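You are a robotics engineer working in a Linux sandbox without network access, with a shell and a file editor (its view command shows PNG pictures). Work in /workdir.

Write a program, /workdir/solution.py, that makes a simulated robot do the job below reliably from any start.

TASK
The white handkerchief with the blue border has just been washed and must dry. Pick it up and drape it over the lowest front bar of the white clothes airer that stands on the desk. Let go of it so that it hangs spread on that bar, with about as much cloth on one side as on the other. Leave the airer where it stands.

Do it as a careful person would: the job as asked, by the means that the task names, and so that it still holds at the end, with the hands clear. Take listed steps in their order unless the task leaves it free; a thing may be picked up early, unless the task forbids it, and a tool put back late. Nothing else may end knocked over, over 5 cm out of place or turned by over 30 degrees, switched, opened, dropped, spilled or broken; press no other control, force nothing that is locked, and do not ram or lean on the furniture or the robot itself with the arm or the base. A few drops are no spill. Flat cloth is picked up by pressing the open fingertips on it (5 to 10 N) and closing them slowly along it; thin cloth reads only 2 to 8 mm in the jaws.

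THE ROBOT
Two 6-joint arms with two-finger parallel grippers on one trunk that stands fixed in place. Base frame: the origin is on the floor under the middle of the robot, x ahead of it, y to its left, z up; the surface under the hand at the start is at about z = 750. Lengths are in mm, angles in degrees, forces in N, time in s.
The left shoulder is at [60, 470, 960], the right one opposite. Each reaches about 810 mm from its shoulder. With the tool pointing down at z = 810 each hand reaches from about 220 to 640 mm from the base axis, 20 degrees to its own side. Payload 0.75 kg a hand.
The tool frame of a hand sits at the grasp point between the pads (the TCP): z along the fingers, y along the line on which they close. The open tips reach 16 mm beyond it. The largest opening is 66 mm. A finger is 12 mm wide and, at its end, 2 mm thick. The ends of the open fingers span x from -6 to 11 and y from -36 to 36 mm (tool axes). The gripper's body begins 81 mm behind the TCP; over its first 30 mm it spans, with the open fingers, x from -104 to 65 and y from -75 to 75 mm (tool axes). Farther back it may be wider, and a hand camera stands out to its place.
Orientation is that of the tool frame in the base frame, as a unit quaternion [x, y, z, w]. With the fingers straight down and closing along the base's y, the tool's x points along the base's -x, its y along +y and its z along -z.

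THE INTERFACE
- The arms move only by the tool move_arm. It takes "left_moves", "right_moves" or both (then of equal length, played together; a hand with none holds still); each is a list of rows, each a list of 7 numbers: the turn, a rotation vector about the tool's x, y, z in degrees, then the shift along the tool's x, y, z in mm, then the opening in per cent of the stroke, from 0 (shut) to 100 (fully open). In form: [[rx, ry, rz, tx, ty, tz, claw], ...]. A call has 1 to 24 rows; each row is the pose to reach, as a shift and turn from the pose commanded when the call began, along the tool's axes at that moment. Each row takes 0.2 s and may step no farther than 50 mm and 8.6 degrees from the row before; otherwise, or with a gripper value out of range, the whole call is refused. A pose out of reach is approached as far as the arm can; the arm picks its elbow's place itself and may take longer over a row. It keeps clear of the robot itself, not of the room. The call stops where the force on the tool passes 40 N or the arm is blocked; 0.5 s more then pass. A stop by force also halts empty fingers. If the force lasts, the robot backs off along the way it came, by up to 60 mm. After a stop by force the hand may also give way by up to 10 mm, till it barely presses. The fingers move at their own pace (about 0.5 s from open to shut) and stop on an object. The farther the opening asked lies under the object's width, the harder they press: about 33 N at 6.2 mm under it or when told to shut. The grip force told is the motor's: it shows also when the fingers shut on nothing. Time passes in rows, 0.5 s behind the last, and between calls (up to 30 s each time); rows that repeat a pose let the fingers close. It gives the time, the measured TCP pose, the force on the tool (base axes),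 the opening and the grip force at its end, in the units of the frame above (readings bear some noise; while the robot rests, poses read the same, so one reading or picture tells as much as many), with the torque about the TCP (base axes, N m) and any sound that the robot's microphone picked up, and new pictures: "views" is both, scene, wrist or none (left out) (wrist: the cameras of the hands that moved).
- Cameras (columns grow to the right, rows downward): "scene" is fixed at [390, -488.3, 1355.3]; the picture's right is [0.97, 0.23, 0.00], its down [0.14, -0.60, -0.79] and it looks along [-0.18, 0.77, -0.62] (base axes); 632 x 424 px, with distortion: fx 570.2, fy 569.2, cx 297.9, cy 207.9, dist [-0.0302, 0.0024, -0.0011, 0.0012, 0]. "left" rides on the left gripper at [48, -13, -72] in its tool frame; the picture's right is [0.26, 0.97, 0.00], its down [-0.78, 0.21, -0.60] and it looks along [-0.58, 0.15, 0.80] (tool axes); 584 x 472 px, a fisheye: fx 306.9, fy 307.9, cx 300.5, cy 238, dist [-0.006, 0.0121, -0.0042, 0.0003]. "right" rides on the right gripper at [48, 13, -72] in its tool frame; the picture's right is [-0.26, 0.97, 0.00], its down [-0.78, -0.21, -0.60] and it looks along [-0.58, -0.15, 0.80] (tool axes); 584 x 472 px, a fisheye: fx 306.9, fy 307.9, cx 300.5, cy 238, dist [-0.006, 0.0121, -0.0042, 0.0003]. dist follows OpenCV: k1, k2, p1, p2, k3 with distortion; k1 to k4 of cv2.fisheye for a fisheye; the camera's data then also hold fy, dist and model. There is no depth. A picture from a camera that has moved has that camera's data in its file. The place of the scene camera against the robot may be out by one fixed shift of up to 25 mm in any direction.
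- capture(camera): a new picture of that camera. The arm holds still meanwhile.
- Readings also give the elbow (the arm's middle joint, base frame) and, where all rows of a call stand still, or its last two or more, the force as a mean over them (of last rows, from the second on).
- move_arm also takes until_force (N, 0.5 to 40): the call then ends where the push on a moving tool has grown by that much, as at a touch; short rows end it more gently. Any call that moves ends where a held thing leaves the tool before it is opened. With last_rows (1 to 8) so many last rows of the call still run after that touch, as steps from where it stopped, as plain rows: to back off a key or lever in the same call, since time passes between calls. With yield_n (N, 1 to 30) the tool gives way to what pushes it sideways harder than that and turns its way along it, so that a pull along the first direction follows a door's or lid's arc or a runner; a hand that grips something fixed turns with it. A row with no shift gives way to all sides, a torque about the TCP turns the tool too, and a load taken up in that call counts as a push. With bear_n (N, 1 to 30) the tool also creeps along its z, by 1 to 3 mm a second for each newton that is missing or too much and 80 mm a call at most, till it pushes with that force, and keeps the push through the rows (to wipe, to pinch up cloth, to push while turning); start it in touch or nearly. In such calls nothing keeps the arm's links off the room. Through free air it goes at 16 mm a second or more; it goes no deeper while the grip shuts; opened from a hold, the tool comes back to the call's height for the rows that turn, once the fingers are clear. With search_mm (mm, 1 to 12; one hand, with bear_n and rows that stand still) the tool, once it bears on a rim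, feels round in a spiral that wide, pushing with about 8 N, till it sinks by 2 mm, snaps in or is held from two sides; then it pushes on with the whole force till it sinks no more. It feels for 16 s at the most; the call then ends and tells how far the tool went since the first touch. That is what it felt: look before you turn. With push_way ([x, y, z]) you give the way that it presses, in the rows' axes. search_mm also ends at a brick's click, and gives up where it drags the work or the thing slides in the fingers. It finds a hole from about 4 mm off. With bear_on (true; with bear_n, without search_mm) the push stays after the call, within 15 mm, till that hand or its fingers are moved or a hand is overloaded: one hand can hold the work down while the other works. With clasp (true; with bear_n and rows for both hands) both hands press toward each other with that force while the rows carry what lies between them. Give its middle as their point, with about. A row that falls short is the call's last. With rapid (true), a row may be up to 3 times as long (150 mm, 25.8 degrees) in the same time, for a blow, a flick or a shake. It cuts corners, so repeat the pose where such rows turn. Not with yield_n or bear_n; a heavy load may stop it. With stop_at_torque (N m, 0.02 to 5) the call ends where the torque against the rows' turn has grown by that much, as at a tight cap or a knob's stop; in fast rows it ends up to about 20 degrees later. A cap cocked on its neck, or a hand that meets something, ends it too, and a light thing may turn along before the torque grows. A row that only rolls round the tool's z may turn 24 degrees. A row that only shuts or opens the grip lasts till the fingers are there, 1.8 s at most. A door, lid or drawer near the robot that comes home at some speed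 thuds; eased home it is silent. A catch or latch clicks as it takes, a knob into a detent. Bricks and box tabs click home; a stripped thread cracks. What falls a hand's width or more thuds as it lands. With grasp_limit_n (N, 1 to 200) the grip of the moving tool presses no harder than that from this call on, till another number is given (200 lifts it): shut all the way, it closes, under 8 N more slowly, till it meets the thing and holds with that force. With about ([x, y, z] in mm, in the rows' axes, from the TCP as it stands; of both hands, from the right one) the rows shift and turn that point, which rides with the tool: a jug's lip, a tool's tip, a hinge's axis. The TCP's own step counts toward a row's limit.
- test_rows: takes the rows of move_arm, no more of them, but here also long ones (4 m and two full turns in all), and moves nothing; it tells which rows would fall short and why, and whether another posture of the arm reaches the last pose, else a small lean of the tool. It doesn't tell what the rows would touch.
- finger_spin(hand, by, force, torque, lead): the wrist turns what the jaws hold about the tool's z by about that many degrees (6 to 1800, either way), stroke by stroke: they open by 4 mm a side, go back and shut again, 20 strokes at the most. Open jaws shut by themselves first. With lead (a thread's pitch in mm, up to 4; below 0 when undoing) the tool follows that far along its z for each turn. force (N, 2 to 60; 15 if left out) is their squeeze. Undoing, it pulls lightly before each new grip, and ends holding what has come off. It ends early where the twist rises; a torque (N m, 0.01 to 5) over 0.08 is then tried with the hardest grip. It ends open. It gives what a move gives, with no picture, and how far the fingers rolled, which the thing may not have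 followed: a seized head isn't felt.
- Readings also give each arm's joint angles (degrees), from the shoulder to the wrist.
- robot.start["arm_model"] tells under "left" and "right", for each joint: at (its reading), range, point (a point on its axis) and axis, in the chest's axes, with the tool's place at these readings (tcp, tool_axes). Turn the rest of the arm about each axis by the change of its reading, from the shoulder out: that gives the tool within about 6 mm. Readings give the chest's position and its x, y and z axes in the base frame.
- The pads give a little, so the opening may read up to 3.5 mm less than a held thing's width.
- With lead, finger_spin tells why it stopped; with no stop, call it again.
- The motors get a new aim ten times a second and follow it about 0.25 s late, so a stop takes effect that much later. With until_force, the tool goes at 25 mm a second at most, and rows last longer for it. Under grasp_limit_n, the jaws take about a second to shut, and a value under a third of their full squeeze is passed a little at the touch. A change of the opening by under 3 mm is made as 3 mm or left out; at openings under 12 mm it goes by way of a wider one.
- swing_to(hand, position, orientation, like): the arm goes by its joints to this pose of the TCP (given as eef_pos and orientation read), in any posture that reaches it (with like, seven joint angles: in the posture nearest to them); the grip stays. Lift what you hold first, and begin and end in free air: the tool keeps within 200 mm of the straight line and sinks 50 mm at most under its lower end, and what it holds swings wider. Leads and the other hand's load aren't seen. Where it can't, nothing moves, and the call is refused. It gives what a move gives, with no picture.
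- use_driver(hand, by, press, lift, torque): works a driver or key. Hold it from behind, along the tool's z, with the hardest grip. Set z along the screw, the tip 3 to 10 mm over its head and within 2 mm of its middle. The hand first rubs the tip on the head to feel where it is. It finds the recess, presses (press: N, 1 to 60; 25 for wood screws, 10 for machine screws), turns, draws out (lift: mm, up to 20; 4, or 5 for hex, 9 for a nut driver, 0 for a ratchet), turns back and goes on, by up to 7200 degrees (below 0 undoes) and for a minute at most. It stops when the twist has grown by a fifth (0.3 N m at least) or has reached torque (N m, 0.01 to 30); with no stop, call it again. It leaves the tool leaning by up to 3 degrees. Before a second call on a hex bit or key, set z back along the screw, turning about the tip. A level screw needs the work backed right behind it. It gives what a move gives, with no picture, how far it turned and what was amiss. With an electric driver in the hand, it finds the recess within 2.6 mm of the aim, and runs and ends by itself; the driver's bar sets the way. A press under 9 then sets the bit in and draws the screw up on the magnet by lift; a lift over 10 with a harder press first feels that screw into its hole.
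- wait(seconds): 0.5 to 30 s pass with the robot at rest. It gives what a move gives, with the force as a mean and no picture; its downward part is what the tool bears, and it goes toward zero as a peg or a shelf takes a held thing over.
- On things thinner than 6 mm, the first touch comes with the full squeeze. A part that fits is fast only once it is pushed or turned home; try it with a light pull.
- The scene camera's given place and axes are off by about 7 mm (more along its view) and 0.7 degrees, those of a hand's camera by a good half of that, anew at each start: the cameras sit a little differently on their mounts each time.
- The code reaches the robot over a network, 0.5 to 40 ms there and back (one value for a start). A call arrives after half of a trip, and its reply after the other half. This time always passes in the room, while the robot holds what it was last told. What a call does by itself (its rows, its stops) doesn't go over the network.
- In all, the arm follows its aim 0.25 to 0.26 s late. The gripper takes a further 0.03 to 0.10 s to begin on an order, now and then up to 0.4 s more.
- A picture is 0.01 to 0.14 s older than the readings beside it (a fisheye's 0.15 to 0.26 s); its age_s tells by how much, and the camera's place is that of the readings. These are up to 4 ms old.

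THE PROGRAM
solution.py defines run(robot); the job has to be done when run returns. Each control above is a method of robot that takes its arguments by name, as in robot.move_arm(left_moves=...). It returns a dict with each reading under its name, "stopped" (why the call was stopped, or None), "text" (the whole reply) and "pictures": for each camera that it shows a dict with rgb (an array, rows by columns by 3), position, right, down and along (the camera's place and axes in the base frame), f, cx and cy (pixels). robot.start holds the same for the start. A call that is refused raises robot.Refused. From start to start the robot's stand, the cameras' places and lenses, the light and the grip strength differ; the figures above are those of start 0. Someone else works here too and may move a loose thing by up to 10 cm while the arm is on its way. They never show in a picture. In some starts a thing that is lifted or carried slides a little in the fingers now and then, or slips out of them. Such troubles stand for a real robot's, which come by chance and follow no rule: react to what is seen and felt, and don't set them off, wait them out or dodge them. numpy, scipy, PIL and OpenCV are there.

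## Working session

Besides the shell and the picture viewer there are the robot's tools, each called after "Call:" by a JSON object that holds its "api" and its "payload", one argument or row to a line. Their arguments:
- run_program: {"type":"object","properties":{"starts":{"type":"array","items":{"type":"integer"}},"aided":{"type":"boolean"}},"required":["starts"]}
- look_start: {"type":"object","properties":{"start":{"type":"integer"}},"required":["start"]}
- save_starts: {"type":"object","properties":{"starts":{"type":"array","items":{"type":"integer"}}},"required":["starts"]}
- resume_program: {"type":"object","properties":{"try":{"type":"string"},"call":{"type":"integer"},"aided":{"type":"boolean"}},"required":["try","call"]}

Start 0 reads:
time: 0.0
left_eef_pos: [400.2, 232.0, 1004.0]
left_orientation: [0.001, 1.0, 0.004, -0.004]
left_force: [-0.1, -0.6, 0.1]
left_moment: [-0.01, -0.05, -0.04]
left_grip_width: 65.9
left_grip_force: 0.1
left_joint angles: [35.0, 11.9, 0.0, 85.4, -0.1, 83.5, 34.9]
left_elbow: [158.1, 400.9, 1240.9]
right_eef_pos: [325.8, -139.2, 1023.0]
right_orientation: [0.0, 1.0, -0.004, -0.004]
right_force: [0.0, 0.5, -0.9]
right_moment: [0.02, -0.04, 0.02]
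right_grip_width: 65.9
right_grip_force: 0.0
right_joint angles: [51.2, 13.4, 0.0, 79.6, 0.1, 87.7, 51.1]
right_elbow: [140.2, -371.1, 1238.2]
chest position: [-0.0, 0.1, 960.1]
chest axes: [[1.0, -0.0002, 0.0], [0.0002, 1.0, 0.0], [0.0, 0.0, 1.0]]
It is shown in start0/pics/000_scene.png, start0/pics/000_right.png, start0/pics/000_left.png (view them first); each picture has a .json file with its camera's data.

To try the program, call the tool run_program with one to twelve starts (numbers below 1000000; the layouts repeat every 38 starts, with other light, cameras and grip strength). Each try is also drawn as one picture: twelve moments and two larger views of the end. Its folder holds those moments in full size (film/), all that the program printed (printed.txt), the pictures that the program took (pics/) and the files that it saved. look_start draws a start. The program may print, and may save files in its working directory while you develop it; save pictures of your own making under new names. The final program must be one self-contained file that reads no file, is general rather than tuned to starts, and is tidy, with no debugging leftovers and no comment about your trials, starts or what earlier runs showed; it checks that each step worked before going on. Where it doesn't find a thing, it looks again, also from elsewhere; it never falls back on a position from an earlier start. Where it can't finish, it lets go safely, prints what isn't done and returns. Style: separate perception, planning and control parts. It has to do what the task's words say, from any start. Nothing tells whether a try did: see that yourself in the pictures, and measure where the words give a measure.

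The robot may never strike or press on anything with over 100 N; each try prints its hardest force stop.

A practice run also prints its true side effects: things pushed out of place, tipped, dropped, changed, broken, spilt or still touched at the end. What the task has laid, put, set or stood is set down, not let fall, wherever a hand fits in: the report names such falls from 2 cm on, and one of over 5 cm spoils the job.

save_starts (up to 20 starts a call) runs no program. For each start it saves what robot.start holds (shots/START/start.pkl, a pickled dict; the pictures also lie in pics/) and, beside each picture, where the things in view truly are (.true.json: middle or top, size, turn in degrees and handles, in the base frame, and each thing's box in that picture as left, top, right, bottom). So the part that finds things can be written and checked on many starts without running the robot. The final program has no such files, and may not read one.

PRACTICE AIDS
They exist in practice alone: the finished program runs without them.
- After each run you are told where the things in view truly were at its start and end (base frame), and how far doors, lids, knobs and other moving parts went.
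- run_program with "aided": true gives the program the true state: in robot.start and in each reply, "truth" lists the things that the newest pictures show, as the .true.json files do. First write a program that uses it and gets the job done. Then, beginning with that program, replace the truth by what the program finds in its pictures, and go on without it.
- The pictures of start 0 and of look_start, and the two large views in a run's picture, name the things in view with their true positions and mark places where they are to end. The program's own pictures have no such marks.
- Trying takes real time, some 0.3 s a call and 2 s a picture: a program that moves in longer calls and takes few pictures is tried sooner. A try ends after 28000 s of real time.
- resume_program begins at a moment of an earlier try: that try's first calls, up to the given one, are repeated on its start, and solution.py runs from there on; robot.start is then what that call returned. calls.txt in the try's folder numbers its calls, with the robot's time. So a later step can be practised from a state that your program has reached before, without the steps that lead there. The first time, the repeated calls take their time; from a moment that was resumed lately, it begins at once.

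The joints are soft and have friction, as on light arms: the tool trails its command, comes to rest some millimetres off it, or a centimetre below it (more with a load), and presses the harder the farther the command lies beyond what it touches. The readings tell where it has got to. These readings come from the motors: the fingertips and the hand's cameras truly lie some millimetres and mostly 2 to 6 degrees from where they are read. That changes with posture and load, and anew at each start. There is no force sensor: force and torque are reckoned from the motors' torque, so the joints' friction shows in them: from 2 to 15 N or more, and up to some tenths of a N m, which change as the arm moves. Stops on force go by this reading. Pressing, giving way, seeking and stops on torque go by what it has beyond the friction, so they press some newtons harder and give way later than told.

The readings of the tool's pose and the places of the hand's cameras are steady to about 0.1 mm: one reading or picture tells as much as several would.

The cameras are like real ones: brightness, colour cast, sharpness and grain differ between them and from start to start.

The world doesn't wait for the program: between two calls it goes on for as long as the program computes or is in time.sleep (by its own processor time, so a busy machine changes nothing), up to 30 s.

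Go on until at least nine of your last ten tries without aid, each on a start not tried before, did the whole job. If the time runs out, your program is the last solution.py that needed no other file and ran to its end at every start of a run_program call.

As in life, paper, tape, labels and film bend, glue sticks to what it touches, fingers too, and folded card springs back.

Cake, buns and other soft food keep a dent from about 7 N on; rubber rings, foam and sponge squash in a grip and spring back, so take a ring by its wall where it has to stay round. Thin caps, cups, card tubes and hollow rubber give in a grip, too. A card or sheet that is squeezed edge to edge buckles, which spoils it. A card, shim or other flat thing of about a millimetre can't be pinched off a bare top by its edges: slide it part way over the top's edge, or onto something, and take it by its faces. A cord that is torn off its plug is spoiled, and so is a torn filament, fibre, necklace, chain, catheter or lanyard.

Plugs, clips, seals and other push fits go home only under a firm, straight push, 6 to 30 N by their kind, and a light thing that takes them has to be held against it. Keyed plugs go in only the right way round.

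```bash
cd /workdir; ls -laR . | head -50; cat start0/pics/*.json; nproc; python3 -c "import numpy, scipy, cv2; print(numpy.__version__, scipy.__version__, cv2.__version__)"
```

```text
.:
total 16
drwxr-xr-x  4 agent agent 4096 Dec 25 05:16 .
drwxr-xr-x 22 root  root  4096 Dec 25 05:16 ..
drwxr-xr-x  2 agent agent 4096 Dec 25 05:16 pics
drwxr-xr-x  3 agent agent 4096 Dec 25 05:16 start0

./pics:
total 8
drwxr-xr-x 2 agent agent 4096 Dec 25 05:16 .
drwxr-xr-x 4 agent agent 4096 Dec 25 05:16 ..

./start0:
total 12
drwxr-xr-x 3 agent agent 4096 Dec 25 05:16 .
drwxr-xr-x 4 agent agent 4096 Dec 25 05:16 ..
drwxr-xr-x 2 agent agent 4096 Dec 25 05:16 pics

./start0/pics:
total 1156
drwxr-xr-x 2 agent agent   4096 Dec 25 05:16 .
drwxr-xr-x 3 agent agent   4096 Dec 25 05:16 ..
-rw-r--r-- 1 agent agent    271 Jan  1  1970 000_left.json
-rw-r--r-- 1 agent agent 404509 Jan  1  1970 000_left.png
-rw-r--r-- 1 agent agent    270 Jan  1  1970 000_right.json
-rw-r--r-- 1 agent agent 356458 Jan  1  1970 000_right.png
-rw-r--r-- 1 agent agent    274 Jan  1  1970 000_scene.json
-rw-r--r-- 1 agent agent 396396 Jan  1  1970 000_scene.png
{"position": [352.4, 219.0, 1075.8], "right": [-0.255, 0.9669, 0.0107], "down": [0.7816, 0.1997, 0.5911], "along": [0.5694, 0.1591, -0.8066], "f": 306.9, "cx": 300.5, "cy": 238.0, "fy": 307.9, "dist": [-0.006, 0.0121, -0.0042, 0.0003], "model": "fisheye", "age_s": 0.201}{"position": [278.0, -125.8, 1095.7], "right": [0.2554, 0.9668, -0.01], "down": [0.7809, -0.2002, 0.5916], "along": [0.57, -0.1589, -0.8061], "f": 306.9, "cx": 300.5, "cy": 238.0, "fy": 307.9, "dist": [-0.006, 0.0121, -0.0042, 0.0003], "model": "fisheye", "age_s": 0.22}{"position": [390.0, -488.3, 1355.3], "right": [0.9727, 0.2321, 0.0], "down": [0.1432, -0.6001, -0.787], "along": [-0.1826,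 0.7656, -0.6169], "f": 570.2, "cx": 297.9, "cy": 207.9, "fy": 569.2, "dist": [-0.0302, 0.0024, -0.0011, 0.0012, 0], "model": "radial", "age_s": 0.096}2
2.3.5 1.16.1 4.12.0
```

View /workdir/start0/pics/000_scene.png

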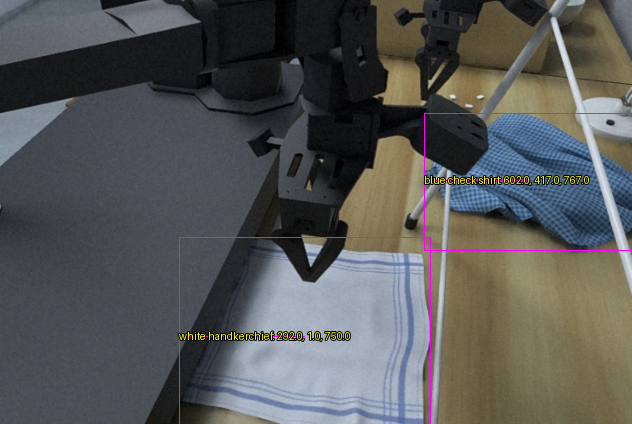

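View /workdir/start0/pics/000_right.png

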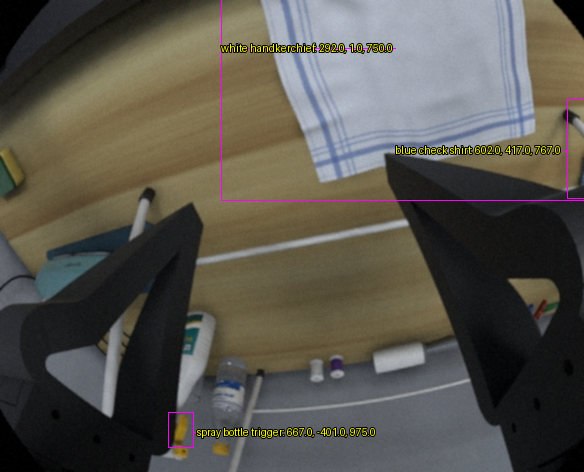

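View /workdir/start0/pics/000_left.png

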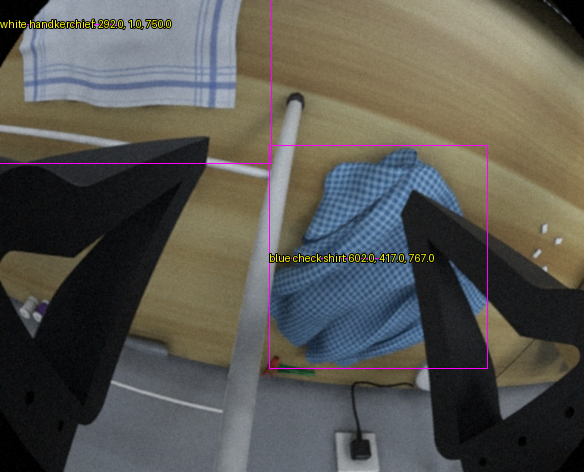

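Call:
{"api": "save_starts", "payload": {
  "starts": [0,1,2,3,4,5,6,7,8,9,10,11,12,13,14,15,16,17,18,19]
}}

```text
shots/0: start.pkl, pics/000_scene.true.json, pics/000_right.true.json, pics/000_left.true.json
shots/1: start.pkl, pics/000_scene.true.json, pics/000_right.true.json, pics/000_left.true.json
shots/2: start.pkl, pics/000_scene.true.json, pics/000_right.true.json, pics/000_left.true.json
shots/3: start.pkl, pics/000_scene.true.json, pics/000_right.true.json, pics/000_left.true.json
shots/4: start.pkl, pics/000_scene.true.json, pics/000_right.true.json, pics/000_left.true.json
shots/5: start.pkl, pics/000_scene.true.json, pics/000_right.true.json, pics/000_left.true.json
shots/6: start.pkl, pics/000_scene.true.json, pics/000_right.true.json, pics/000_left.true.json
shots/7: start.pkl, pics/000_scene.true.json, pics/000_right.true.json, pics/000_left.true.json
shots/8: start.pkl, pics/000_scene.true.json, pics/000_right.true.json, pics/000_left.true.json
shots/9: start.pkl, pics/000_scene.true.json, pics/000_right.true.json, pics/000_left.true.json
shots/10: start.pkl, pics/000_scene.true.json, pics/000_right.true.json, pics/000_left.true.json
shots/11: start.pkl, pics/000_scene.true.json, pics/000_right.true.json, pics/000_left.true.json
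shots/12: start.pkl, pics/000_scene.true.json, pics/000_right.true.json, pics/000_left.true.json
shots/13: start.pkl, pics/000_scene.true.json, pics/000_right.true.json, pics/000_left.true.json
shots/14: start.pkl, pics/000_scene.true.json, pics/000_right.true.json, pics/000_left.true.json
shots/15: start.pkl, pics/000_scene.true.json, pics/000_right.true.json, pics/000_left.true.json
shots/16: start.pkl, pics/000_scene.true.json, pics/000_right.true.json, pics/000_left.true.json
shots/17: start.pkl, pics/000_scene.true.json, pics/000_right.true.json, pics/000_left.true.json
shots/18: start.pkl, pics/000_scene.true.json, pics/000_right.true.json, pics/000_left.true.json
shots/19: start.pkl, pics/000_scene.true.json, pics/000_right.true.json, pics/000_left.true.json
```

Call:
{"api": "look_start", "payload": {
  "start": 1
}}

```text
time: 0.0
left_eef_pos: [347.4, 71.5, 1035.3]
left_orientation: [0.0, 1.0, 0.007, -0.004]
left_force: [1.3, -1.3, 1.2]
left_moment: [-0.05, -0.03, 0.03]
left_grip_width: 65.9
left_grip_force: 0.0
left_joint angles: [54.2, 29.0, 0.0, 53.0, 0.0, 98.9, 54.2]
left_elbow: [174.9, 309.9, 1193.0]
right_eef_pos: [320.0, -151.4, 1018.1]
right_orientation: [-0.001, 1.0, -0.003, -0.004]
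right_force: [0.3, 0.0, -0.1]
right_moment: [-0.04, 0.04, 0.0]
right_grip_width: 65.9
right_grip_force: 0.1
right_joint angles: [50.7, 10.7, 0.0, 84.2, 0.2, 85.6, 50.6]
right_elbow: [131.9, -381.1, 1244.0]
chest position: [0.1, 0.1, 960.1]
chest axes: [[1.0, 0.0, 0.0], [0.0, 1.0, 0.0], [0.0, 0.0, 1.0]]
pictures: runs/002_start1/pics/000_scene.png, runs/002_start1/pics/000_right.png, runs/002_start1/pics/000_left.png
```

```bash
cd /workdir; ls shots/0 shots/0/pics; for f in shots/0/pics/*.true.json; do echo $f; cat $f; echo; done; python3 -c "
import pickle
d=pickle.load(open('shots/0/start.pkl','rb'))
for k,v in d.items():
    if k=='pictures':
        for c,p in v.items(): print(c,{a:(b if a!='rgb' else b.shape) for a,b in p.items()})
    else: print(k,repr(v))
"
```

```text
shots/0:
pics
start.pkl

shots/0/pics:
000_left.json
000_left.png
000_left.true.json
000_right.json
000_right.png
000_right.true.json
000_scene.json
000_scene.png
000_scene.true.json
shots/0/pics/000_left.true.json
{"time_s": 0.0, "things": [{"name": "white handkerchief", "centre": [292.0, 1.0, 750.0], "corners": [[451.0, -142.0, 751.0], [428.0, 168.0, 751.0], [142.0, 143.0, 721.0], [147.0, -157.0, 742.0]], "top_z": 760.0, "own_corners": [[142.0, 143.0, 721.0], [147.0, -157.0, 742.0], [451.0, -142.0, 751.0], [428.0, 168.0, 751.0]], "lies_open": 0.93, "box": [-39, -112, 271, 163]}, {"name": "blue check shirt", "centre": [602.0, 417.0, 767.0], "corners": [[803.0, 430.0, 767.0], [570.0, 584.0, 785.0], [415.0, 368.0, 769.0], [663.0, 238.0, 751.0]], "top_z": 812.0, "own_corners": [[647.0, 238.0, 761.0], [792.0, 469.0, 753.0], [679.0, 543.0, 754.0], [498.0, 288.0, 751.0]], "lies_open": 0.32, "neck": [708.0, 352.0, 751.0], "box": [269, 145, 487, 368]}, {"name": "spray bottle trigger", "centre": [667.0,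 -401.0, 975.0], "handles": [[665.0, -394.0, 970.0]], "moves": "turns", "axis": [-0.94, -0.34, 0.0], "pivot": [669.0, -405.0, 998.0], "now": -0.0, "shut_open": [0.0, 20.0]}]}
shots/0/pics/000_right.true.json
{"time_s": 0.0, "things": [{"name": "white handkerchief", "centre": [292.0, 1.0, 750.0], "corners": [[451.0, -142.0, 751.0], [428.0, 168.0, 751.0], [142.0, 143.0, 721.0], [147.0, -157.0, 742.0]], "top_z": 760.0, "own_corners": [[142.0, 143.0, 721.0], [147.0, -157.0, 742.0], [451.0, -142.0, 751.0], [428.0, 168.0, 751.0]], "lies_open": 0.93, "box": [221, -102, 589, 200]}, {"name": "blue check shirt", "centre": [602.0, 417.0, 767.0], "corners": [[803.0, 430.0, 767.0], [570.0, 584.0, 785.0], [415.0, 368.0, 769.0], [663.0, 238.0, 751.0]], "top_z": 812.0, "own_corners": [[647.0, 238.0, 761.0], [792.0, 469.0, 753.0], [679.0, 543.0, 754.0], [498.0, 288.0, 751.0]], "lies_open": 0.32, "neck": [708.0, 352.0, 751.0], "box": [567, 99, 649, 198]}, {"name": "spray bottle trigger", "centre": [667.0, -401.0, 975.0], "handles": [[665.0, -394.0, 970.0]], "moves": "turns", "axis": [-0.94, -0.34, 0.0], "pivot": [669.0, -405.0, 998.0], "now": -0.0, "shut_open": [0.0, 20.0], "box": [168, 412, 193, 447]}]}
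shots/0/pics/000_scene.true.json
{"time_s": 0.0, "things": [{"name": "white handkerchief", "centre": [292.0, 1.0, 750.0], "corners": [[451.0, -142.0, 751.0], [428.0, 168.0, 751.0], [142.0, 143.0, 721.0], [147.0, -157.0, 742.0]], "top_z": 760.0, "own_corners": [[142.0, 143.0, 721.0], [147.0, -157.0, 742.0], [451.0, -142.0, 751.0], [428.0, 168.0, 751.0]], "lies_open": 0.93, "box": [179, 237, 430, 432]}, {"name": "blue check shirt", "centre": [602.0, 417.0, 767.0], "corners": [[803.0, 430.0, 767.0], [570.0, 584.0, 785.0], [415.0, 368.0, 769.0], [663.0, 238.0, 751.0]], "top_z": 812.0, "own_corners": [[647.0, 238.0, 761.0], [792.0, 469.0, 753.0], [679.0, 543.0, 754.0], [498.0, 288.0, 751.0]], "lies_open": 0.32, "neck": [708.0, 352.0, 751.0], "box": [424, 113, 634, 250]}, {"name": "spray bottle trigger", "centre": [667.0, -401.0, 975.0], "handles": [[665.0, -394.0, 970.0]], "moves": "turns", "axis": [-0.94, -0.34, 0.0], "pivot": [669.0, -405.0, 998.0], "now": -0.0, "shut_open": [0.0, 20.0]}]}
stopped None
text 'time: 0.0\nleft_eef_pos: [400.2, 232.0, 1004.0]\nleft_orientation: [0.001, 1.0, 0.004, -0.004]\nleft_force: [-0.1, -0.6, 0.1]\nleft_moment: [-0.01, -0.05, -0.04]\nleft_grip_width: 65.9\nleft_grip_force: 0.1\nleft_joint angles: [35.0, 11.9, 0.0, 85.4, -0.1, 83.5, 34.9]\nleft_elbow: [158.1, 400.9, 1240.9]\nright_eef_pos: [325.8, -139.2, 1023.0]\nright_orientation: [0.0, 1.0, -0.004, -0.004]\nright_force: [0.0, 0.5, -0.9]\nright_moment: [0.02, -0.04, 0.02]\nright_grip_width: 65.9\nright_grip_force: 0.0\nright_joint angles: [51.2, 13.4, 0.0, 79.6, 0.1, 87.7, 51.1]\nright_elbow: [140.2, -371.1, 1238.2]\nchest position: [-0.0, 0.1, 960.1]\nchest axes: [[1.0, -0.0002, 0.0], [0.0002, 1.0, 0.0], [0.0, 0.0, 1.0]]'
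time 0.0
left_eef_pos [400.2, 232.0, 1004.0]
left_orientation [0.001, 1.0, 0.004, -0.004]
left_force [-0.1, -0.6, 0.1]
left_moment [-0.01, -0.05, -0.04]
left_grip_width 65.9
left_grip_force 0.1
left_joint angles [35.0, 11.9, 0.0, 85.4, -0.1, 83.5, 34.9]
left_elbow [158.1, 400.9, 1240.9]
right_eef_pos [325.8, -139.2, 1023.0]
right_orientation [0.0, 1.0, -0.004, -0.004]
right_force [0.0, 0.5, -0.9]
right_moment [0.02, -0.04, 0.02]
right_grip_width 65.9
right_grip_force 0.0
right_joint angles [51.2, 13.4, 0.0, 79.6, 0.1, 87.7, 51.1]
right_elbow [140.2, -371.1, 1238.2]
chest position [-0.0, 0.1, 960.1]
chest axes [[1.0, -0.0002, 0.0], [0.0002, 1.0, 0.0], [0.0, 0.0, 1.0]]
scene {'position': array([ 390. , -488.3, 1355.3]), 'right': array([0.9727, 0.2321, 0.    ]), 'down': array([ 0.1432, -0.6001, -0.787 ]), 'along': array([-0.1826,  0.7656, -0.6169]), 'f': 570.2, 'cx': 297.9, 'cy': 207.9, 'fy': 569.2, 'dist': array([-0.0302,  0.0024, -0.0011,  0.0012,  0.    ]), 'model': 'radial', 'age_s': 0.096, 'rgb': (424, 632, 3)}
right {'position': array([ 278. , -125.8, 1095.7]), 'right': array([ 0.2554,  0.9668, -0.01  ]), 'down': array([ 0.7809, -0.2002,  0.5916]), 'along': array([ 0.57  , -0.1589, -0.8061]), 'f': 306.9, 'cx': 300.5, 'cy': 238.0, 'fy': 307.9, 'dist': array([-0.006 ,  0.0121, -0.0042,  0.0003]), 'model': 'fisheye', 'age_s': 0.22, 'rgb': (472, 584, 3)}
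left {'position': array([ 352.4,  219. , 1075.8]), 'right': array([-0.255 ,  0.9669,  0.0107]), 'down': array([0.7816, 0.1997, 0.5911]), 'along': array([ 0.5694,  0.1591, -0.8066]), 'f': 306.9, 'cx': 300.5, 'cy': 238.0, 'fy': 307.9, 'dist': array([-0.006 ,  0.0121, -0.0042,  0.0003]), 'model': 'fisheye', 'age_s': 0.201, 'rgb': (472, 584, 3)}
arm_model {'left': {'at': [35.02, 11.87, 0.0, 85.36, -0.1, 83.52, 34.95], 'range': [[-175.0, 175.0], [-104.0, 70.0], [0.0, 0.0], [2.0, 178.0], [-175.0, 175.0], [-105.0, 126.0], [-175.0, 175.0]], 'point': [[60.0, 470.0, -48.0], [60.0, 470.0, 0.0], [60.0, 470.0, 0.0], [158.2, 401.1, 281.3], [320.7, 287.3, 256.2], [402.0, 230.3, 243.6], [401.0, 231.3, 138.9]], 'axis': [[0.0, 0.0, -1.0], [0.5739, 0.8189, 0.0], [0.0, 0.0, 0.0], [0.5739, 0.8189, 0.0], [-0.8124, 0.5694, 0.1258], [0.5741, 0.8188, 0.0017], [0.0096, -0.0088, 0.9999]], 'slides': [False, False, False, False, False, False, False], 'tcp': [400.1, 232.1, 43.9], 'tool_axes': [[-1.0, 0.0007, 0.0088], [0.0008, 1.0, 0.0088], [-0.0088, 0.0088, -0.9999]]}, 'right': {'at': [51.19, 13.36, 0.0, 79.6, 0.11, 87.72, 51.09], 'range': [[-175.0, 175.0], [-104.0, 70.0], [0.0, 0.0], [2.0, 178.0], [-175.0, 175.0], [-105.0, 126.0], [-175.0, 175.0]], 'point': [[60.0, -470.0, -48.1], [60.0, -470.0, 0.0], [60.0, -470.0, 0.0], [139.8, -370.8, 278.1], [265.0, -215.2, 267.8], [327.5, -137.4, 262.6], [326.6, -138.2, 157.9]], 'axis': [[0.0, 0.0, 1.0], [-0.7792, 0.6268, 0.0], [0.0, 0.0, 0.0], [-0.7792, 0.6268, 0.0], [0.6259, 0.7782, -0.0516], [-0.7791, 0.6268, 0.002], [-0.009, -0.0081, -0.9999]], 'slides': [False, False, False, False, False, False, False], 'tcp': [325.8, -139.0, 62.9], 'tool_axes': [[-1.0, -0.0008, 0.0082], [-0.0008, 1.0, -0.008], [-0.0082, -0.0081, -0.9999]]}}
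```

```bash
cd /workdir; mkdir -p tmp; cat > mont.py <<'E'
import sys,cv2,numpy as np
def mont(files,cols,out,scale=1.0,labels=None):
    ims=[cv2.imread(f) if isinstance(f,str) else f for f in files]
    h=max(i.shape[0] for i in ims); w=max(i.shape[1] for i in ims)
    rows=(len(ims)+cols-1)//cols
    M=np.zeros((rows*h,cols*w,3),np.uint8)
    for k,i in enumerate(ims):
        i=i.copy()
        lab=labels[k] if labels else (files[k] if isinstance(files[k],str) else str(k))
        cv2.putText(i,str(lab)[-40:],(5,20),cv2.FONT_HERSHEY_SIMPLEX,0.6,(0,255,255),2)
        r,c=divmod(k,cols); M[r*h:r*h+i.shape[0],c*w:c*w+i.shape[1]]=i
    if scale!=1: M=cv2.resize(M,None,fx=scale,fy=scale,interpolation=cv2.INTER_AREA)
    cv2.imwrite(out,M)
if __name__=='__main__':
    mont(sys.argv[4:],int(sys.argv[2]),sys.argv[1],float(sys.argv[3]))
E
python3 mont.py tmp/m1.png 4 0.75 $(for i in $(seq 0 19); do echo shots/$i/pics/000_scene.png; done)
```

```text
(no output)
```

View /workdir/tmp/m1.png

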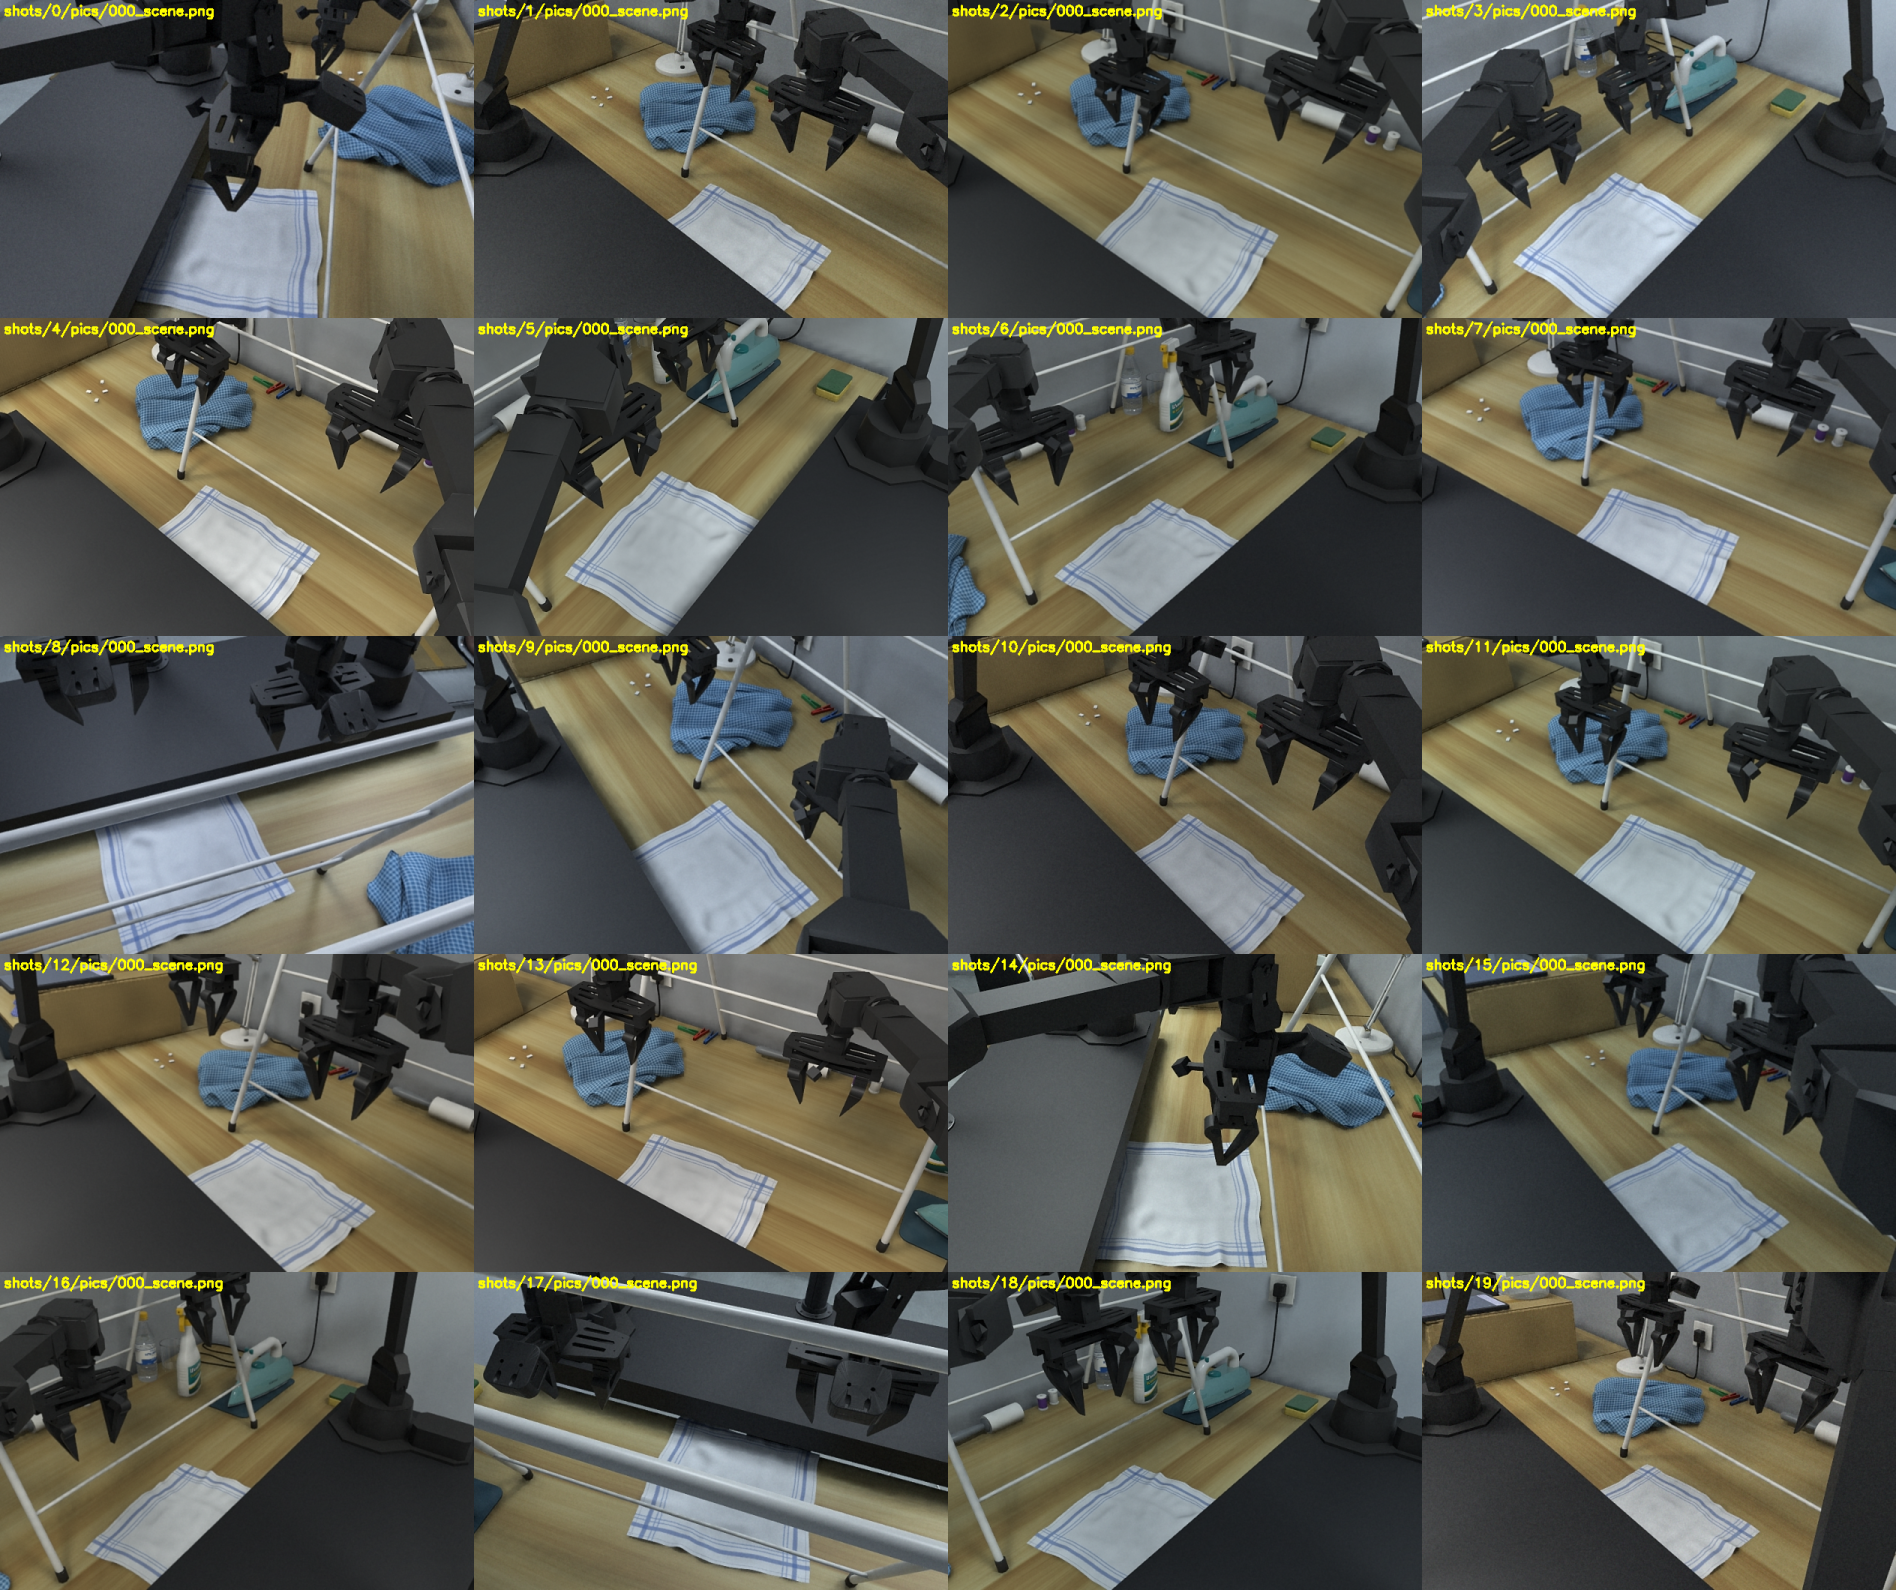

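```bash
cd /workdir; python3 -c "
import pickle,json
for s in range(20):
    d=pickle.load(open(f'shots/{s}/start.pkl','rb'))
    th={}
    for c in ['scene','left','right']:
        for t in json.load(open(f'shots/{s}/pics/000_{c}.true.json'))['things']: th[t['name']]=t
    h=th['white handkerchief']
    print(s,h['centre'],h['own_corners'],h['top_z'],h['lies_open'],[ (k,v['centre']) for k,v in th.items() if k!='white handkerchief'])
    print('    ',d['left_eef_pos'],d['right_eef_pos'],d['pictures']['scene']['position'],d['pictures']['scene']['along'],d['chest position'],d['arm_model']['left']['point'][1],d['pictures']['left']['f'],d['pictures']['left']['rgb'].shape)
"
python3 mont.py tmp/m1.png 4 0.75 $(for i in $(seq 0 7); do echo shots/$i/pics/000_left.png shots/$i/pics/000_right.png; done)
```

```text
0 [292.0, 1.0, 750.0] [[142.0, 143.0, 721.0], [147.0, -157.0, 742.0], [451.0, -142.0, 751.0], [428.0, 168.0, 751.0]] 760.0 0.93 [('blue check shirt', [602.0, 417.0, 767.0]), ('spray bottle trigger', [667.0, -401.0, 975.0])]
     [400.2, 232.0, 1004.0] [325.8, -139.2, 1023.0] [ 390.  -488.3 1355.3] [-0.1826  0.7656 -0.6169] [-0.0, 0.1, 960.1] [60.0, 470.0, 0.0] 306.9 (472, 584, 3)
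1 [242.0, -49.0, 750.0] [[92.0, 93.0, 721.0], [97.0, -207.0, 742.0], [401.0, -192.0, 751.0], [378.0, 118.0, 751.0]] 760.0 0.93 [('blue check shirt', [551.0, 367.0, 767.0])]
     [347.4, 71.5, 1035.3] [320.0, -151.4, 1018.1] [-156.2 -394.5 1416.6] [ 0.5467  0.5663 -0.6168] [0.1, 0.1, 960.1] [60.0, 470.0, 0.0] 306.9 (472, 584, 3)
2 [292.0, -49.0, 750.0] [[142.0, 93.0, 721.0], [147.0, -207.0, 742.0], [451.0, -192.0, 751.0], [428.0, 118.0, 751.0]] 760.0 0.93 [('spray bottle trigger', [667.0, -451.0, 975.0]), ('blue check shirt', [602.0, 367.0, 767.0]), ('clothes airer', [645.0, -120.0, 1399.0])]
     [342.9, 90.0, 980.4] [353.0, -225.1, 1079.3] [-118.  -366.9 1451.8] [ 0.595   0.4641 -0.6562] [0.1, -0.1, 960.0] [60.0, 470.0, 0.0] 306.9 (472, 584, 3)
3 [292.0, 1.0, 750.0] [[142.0, 143.0, 721.0], [147.0, -157.0, 742.0], [451.0, -142.0, 751.0], [428.0, 168.0, 751.0]] 760.0 0.93 [('spray bottle trigger', [667.0, -401.0, 975.0])]
     [333.1, 121.1, 981.7] [339.5, -99.9, 981.3] [ -66.3  373.6 1441.9] [ 0.4815 -0.5862 -0.6516] [-0.0, -0.0, 959.8] [60.0, 470.0, 0.0] 306.9 (472, 584, 3)
4 [242.0, -49.0, 750.0] [[92.0, 93.0, 721.0], [97.0, -207.0, 742.0], [401.0, -192.0, 751.0], [378.0, 118.0, 751.0]] 760.0 0.93 [('spray bottle trigger', [617.0, -451.0, 975.0]), ('clothes airer', [595.0, -120.0, 1399.0]), ('blue check shirt', [552.0, 367.0, 767.0]), ('spray bottle', [630.0, -485.0, 885.0])]
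     [337.2, 109.8, 1048.7] [341.0, -243.0, 1072.7] [ -93.3 -381.6 1488.8] [ 0.5101  0.4846 -0.7106] [-0.1, 0.1, 960.0] [60.0, 470.0, 0.0] 306.9 (472, 584, 3)
5 [292.0, -49.0, 750.0] [[142.0, 93.0, 721.0], [147.0, -207.0, 742.0], [451.0, -192.0, 751.0], [428.0, 118.0, 751.0]] 760.0 0.93 [('spray bottle trigger', [667.0, -451.0, 975.0])]
     [283.9, 60.3, 1063.4] [364.8, -204.9, 1045.4] [ -22.6  287.  1471.9] [ 0.4078 -0.5325 -0.7417] [-0.0, 0.1, 960.0] [60.0, 470.0, 0.0] 306.9 (472, 584, 3)
6 [292.0, 1.0, 750.0] [[142.0, 143.0, 721.0], [147.0, -157.0, 742.0], [451.0, -142.0, 751.0], [428.0, 168.0, 751.0]] 760.0 0.93 [('blue check shirt', [602.0, 417.0, 767.0])]
     [373.2, 189.7, 1009.4] [269.5, -107.4, 1080.5] [-117.2  426.2 1391.1] [ 0.5687 -0.5984 -0.5643] [0.1, -0.0, 960.0] [60.0, 470.0, 0.0] 306.9 (472, 584, 3)
7 [242.0, -49.0, 750.0] [[92.0, 93.0, 721.0], [97.0, -207.0, 742.0], [401.0, -192.0, 751.0], [378.0, 118.0, 751.0]] 760.0 0.93 [('blue check shirt', [552.0, 367.0, 767.0]), ('clothes airer', [595.0, -120.0, 1399.0]), ('spray bottle', [630.0, -485.0, 885.0])]
     [336.6, 110.9, 1017.8] [366.7, -201.7, 1043.3] [-176.7 -319.  1457.5] [ 0.6175  0.3937 -0.6809] [-0.1, -0.1, 959.9] [60.0, 470.0, 0.0] 306.9 (472, 584, 3)
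8 [292.0, -49.0, 750.0] [[142.0, 93.0, 721.0], [147.0, -207.0, 742.0], [451.0, -192.0, 751.0], [428.0, 118.0, 751.0]] 760.0 0.93 []
     [328.4, 132.1, 1035.4] [263.0, -122.1, 1096.0] [ 690.3 -120.3 1458.6] [-0.5971  0.181  -0.7815] [-0.2, -0.1, 960.0] [60.0, 470.0, 0.0] 306.9 (472, 584, 3)
9 [292.0, 1.0, 750.0] [[142.0, 143.0, 721.0], [147.0, -157.0, 742.0], [451.0, -142.0, 751.0], [428.0, 168.0, 751.0]] 760.0 0.93 [('spray bottle', [680.0, -435.0, 885.0]), ('blue check shirt', [602.0, 417.0, 767.0])]
     [362.3, 209.9, 1054.1] [389.8, -149.7, 981.1] [  51.3 -346.3 1490.1] [ 0.3469  0.5698 -0.7449] [-0.0, -0.0, 960.1] [60.0, 470.0, 0.0] 306.9 (472, 584, 3)
10 [242.0, -49.0, 750.0] [[92.0, 93.0, 721.0], [97.0, -207.0, 742.0], [401.0, -192.0, 751.0], [378.0, 118.0, 751.0]] 760.0 0.93 [('clothes airer', [595.0, -120.0, 1399.0])]
     [280.3, 73.3, 1047.0] [309.8, -172.8, 1061.5] [-102.9 -406.7 1450.4] [ 0.4761  0.5783 -0.6626] [-0.2, 0.1, 960.2] [60.0, 470.0, 0.0] 306.9 (472, 584, 3)
11 [292.0, -49.0, 750.0] [[142.0, 93.0, 721.0], [147.0, -207.0, 742.0], [451.0, -192.0, 751.0], [428.0, 118.0, 751.0]] 760.0 0.93 [('blue check shirt', [602.0, 367.0, 767.0])]
     [333.5, 118.0, 981.7] [362.0, -209.0, 1021.2] [-117.3 -355.5 1440.8] [ 0.5956  0.4687 -0.6524] [0.2, -0.1, 960.0] [60.0, 470.0, 0.0] 306.9 (472, 584, 3)
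12 [292.0, 1.0, 750.0] [[142.0, 143.0, 721.0], [147.0, -157.0, 742.0], [451.0, -142.0, 751.0], [428.0, 168.0, 751.0]] 760.0 0.93 [('spray bottle trigger', [667.0, -401.0, 975.0])]
     [262.6, 123.4, 1074.6] [333.6, -118.1, 1009.8] [-121.2 -458.6 1305.7] [ 0.5189  0.6897 -0.5051] [0.0, 0.1, 959.9] [60.0, 470.0, 0.0] 306.9 (472, 584, 3)
13 [242.0, -49.0, 750.0] [[92.0, 93.0, 721.0], [97.0, -207.0, 742.0], [401.0, -192.0, 751.0], [378.0, 118.0, 751.0]] 760.0 0.93 [('spray bottle', [630.0, -485.0, 885.0]), ('iron heat dial', [465.0, -610.0, 834.0]), ('iron', [465.0, -595.0, 831.0]), ('silicone iron rest', [465.0, -590.0, 752.0])]
     [273.1, 97.3, 1056.8] [389.6, -241.8, 1008.7] [-185.6 -344.3 1455.1] [ 0.6329  0.3987 -0.6636] [-0.1, -0.1, 959.9] [60.0, 470.0, 0.0] 306.9 (472, 584, 3)
14 [292.0, -49.0, 750.0] [[142.0, 93.0, 721.0], [147.0, -207.0, 742.0], [451.0, -192.0, 751.0], [428.0, 118.0, 751.0]] 760.0 0.93 []
     [269.6, 107.6, 1078.2] [359.0, -214.0, 1043.2] [ 323.9 -594.2 1367. ] [-0.0798  0.8033 -0.5902] [0.1, -0.1, 960.0] [60.0, 470.0, 0.0] 306.9 (472, 584, 3)
15 [292.0, 1.0, 750.0] [[142.0, 143.0, 721.0], [147.0, -157.0, 742.0], [451.0, -142.0, 751.0], [428.0, 168.0, 751.0]] 760.0 0.93 [('spray bottle trigger', [667.0, -401.0, 975.0])]
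     [312.7, 166.2, 1069.7] [315.4, -161.5, 1052.3] [ -67.4 -455.7 1356.1] [ 0.4545  0.7091 -0.5392] [0.0, -0.1, 960.1] [60.0, 470.0, 0.0] 306.9 (472, 584, 3)
16 [242.0, -49.0, 750.0] [[92.0, 93.0, 721.0], [97.0, -207.0, 742.0], [401.0, -192.0, 751.0], [378.0, 118.0, 751.0]] 760.0 0.93 [('blue check shirt', [552.0, 367.0, 767.0]), ('spray bottle trigger', [617.0, -451.0, 975.0]), ('clothes airer', [595.0, -120.0, 1399.0])]
     [346.0, 75.4, 981.7] [300.2, -188.1, 1089.8] [-121.7  407.8 1345.6] [ 0.5022 -0.6826 -0.5309] [0.1, -0.2, 959.9] [60.0, 470.0, 0.0] 306.9 (472, 584, 3)
17 [292.0, -49.0, 750.0] [[142.0, 93.0, 721.0], [147.0, -207.0, 742.0], [451.0, -192.0, 751.0], [428.0, 118.0, 751.0]] 760.0 0.93 [('spray bottle trigger', [667.0, -451.0, 975.0]), ('spray bottle', [680.0, -485.0, 885.0]), ('iron heat dial', [515.0, -610.0, 834.0])]
     [343.5, 86.9, 1040.6] [410.9, -246.1, 1033.2] [ 730.    25.2 1430.1] [-0.6221 -0.2249 -0.75  ] [0.1, -0.0, 960.0] [60.0, 470.0, 0.0] 306.9 (472, 584, 3)
18 [292.0, 1.0, 750.0] [[142.0, 143.0, 721.0], [147.0, -157.0, 742.0], [451.0, -142.0, 751.0], [428.0, 168.0, 751.0]] 760.0 0.93 []
     [269.8, 106.6, 1069.6] [274.2, -94.1, 1067.5] [-131.8  457.  1311.6] [ 0.5472 -0.6874 -0.4775] [0.0, 0.0, 959.9] [60.0, 470.0, 0.0] 306.9 (472, 584, 3)
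19 [242.0, -49.0, 750.0] [[92.0, 93.0, 721.0], [97.0, -207.0, 742.0], [401.0, -192.0, 751.0], [378.0, 118.0, 751.0]] 760.0 0.93 [('spray bottle trigger', [617.0, -451.0, 975.0]), ('spray bottle', [630.0, -485.0, 885.0]), ('blue check shirt', [552.0, 367.0, 767.0]), ('iron heat dial', [465.0, -610.0, 834.0])]
     [344.7, 82.2, 1037.6] [354.5, -222.5, 1026.5] [-162.4 -531.8 1313.3] [ 0.5523  0.6884 -0.4702] [-0.1, 0.1, 959.8] [60.0, 470.0, 0.0] 306.9 (472, 584, 3)
```

View /workdir/tmp/m1.png

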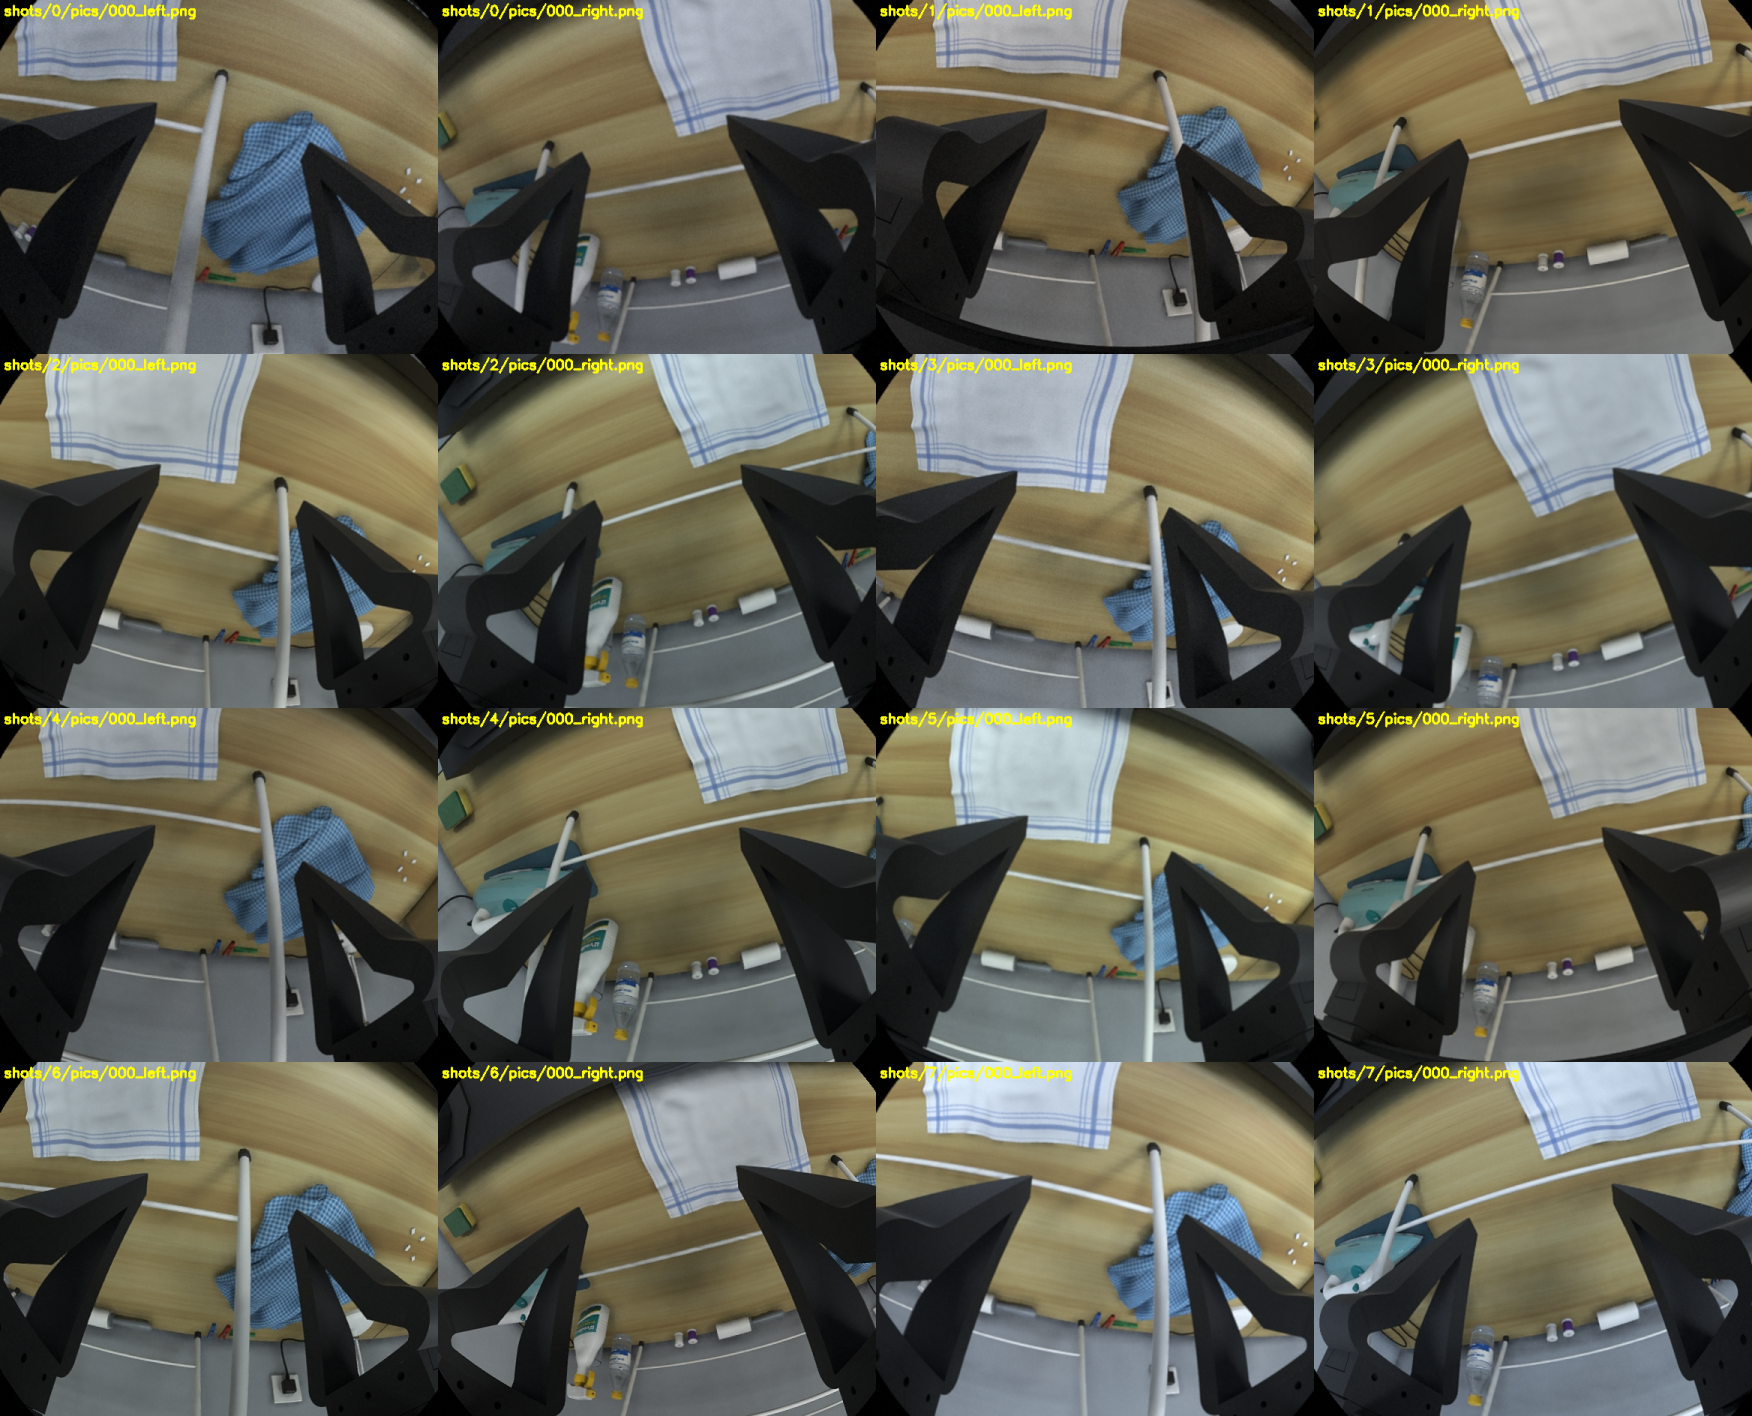

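Call:
{"api": "save_starts", "payload": {
  "starts": [20,21,22,23,24,25,26,27,28,29,30,31,32,33,34,35,36,37]
}}

```text
shots/20: start.pkl, pics/000_scene.true.json, pics/000_right.true.json, pics/000_left.true.json
shots/21: start.pkl, pics/000_scene.true.json, pics/000_right.true.json, pics/000_left.true.json
shots/22: start.pkl, pics/000_scene.true.json, pics/000_right.true.json, pics/000_left.true.json
shots/23: start.pkl, pics/000_scene.true.json, pics/000_right.true.json, pics/000_left.true.json
shots/24: start.pkl, pics/000_scene.true.json, pics/000_right.true.json, pics/000_left.true.json
shots/25: start.pkl, pics/000_scene.true.json, pics/000_right.true.json, pics/000_left.true.json
shots/26: start.pkl, pics/000_scene.true.json, pics/000_right.true.json, pics/000_left.true.json
shots/27: start.pkl, pics/000_scene.true.json, pics/000_right.true.json, pics/000_left.true.json
shots/28: start.pkl, pics/000_scene.true.json, pics/000_right.true.json, pics/000_left.true.json
shots/29: start.pkl, pics/000_scene.true.json, pics/000_right.true.json, pics/000_left.true.json
shots/30: start.pkl, pics/000_scene.true.json, pics/000_right.true.json, pics/000_left.true.json
shots/31: start.pkl, pics/000_scene.true.json, pics/000_right.true.json, pics/000_left.true.json
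shots/32: start.pkl, pics/000_scene.true.json, pics/000_right.true.json, pics/000_left.true.json
shots/33: start.pkl, pics/000_scene.true.json, pics/000_right.true.json, pics/000_left.true.json
shots/34: start.pkl, pics/000_scene.true.json, pics/000_right.true.json, pics/000_left.true.json
shots/35: start.pkl, pics/000_scene.true.json, pics/000_right.true.json, pics/000_left.true.json
shots/36: start.pkl, pics/000_scene.true.json, pics/000_right.true.json, pics/000_left.true.json
shots/37: start.pkl, pics/000_scene.true.json, pics/000_right.true.json, pics/000_left.true.json
```

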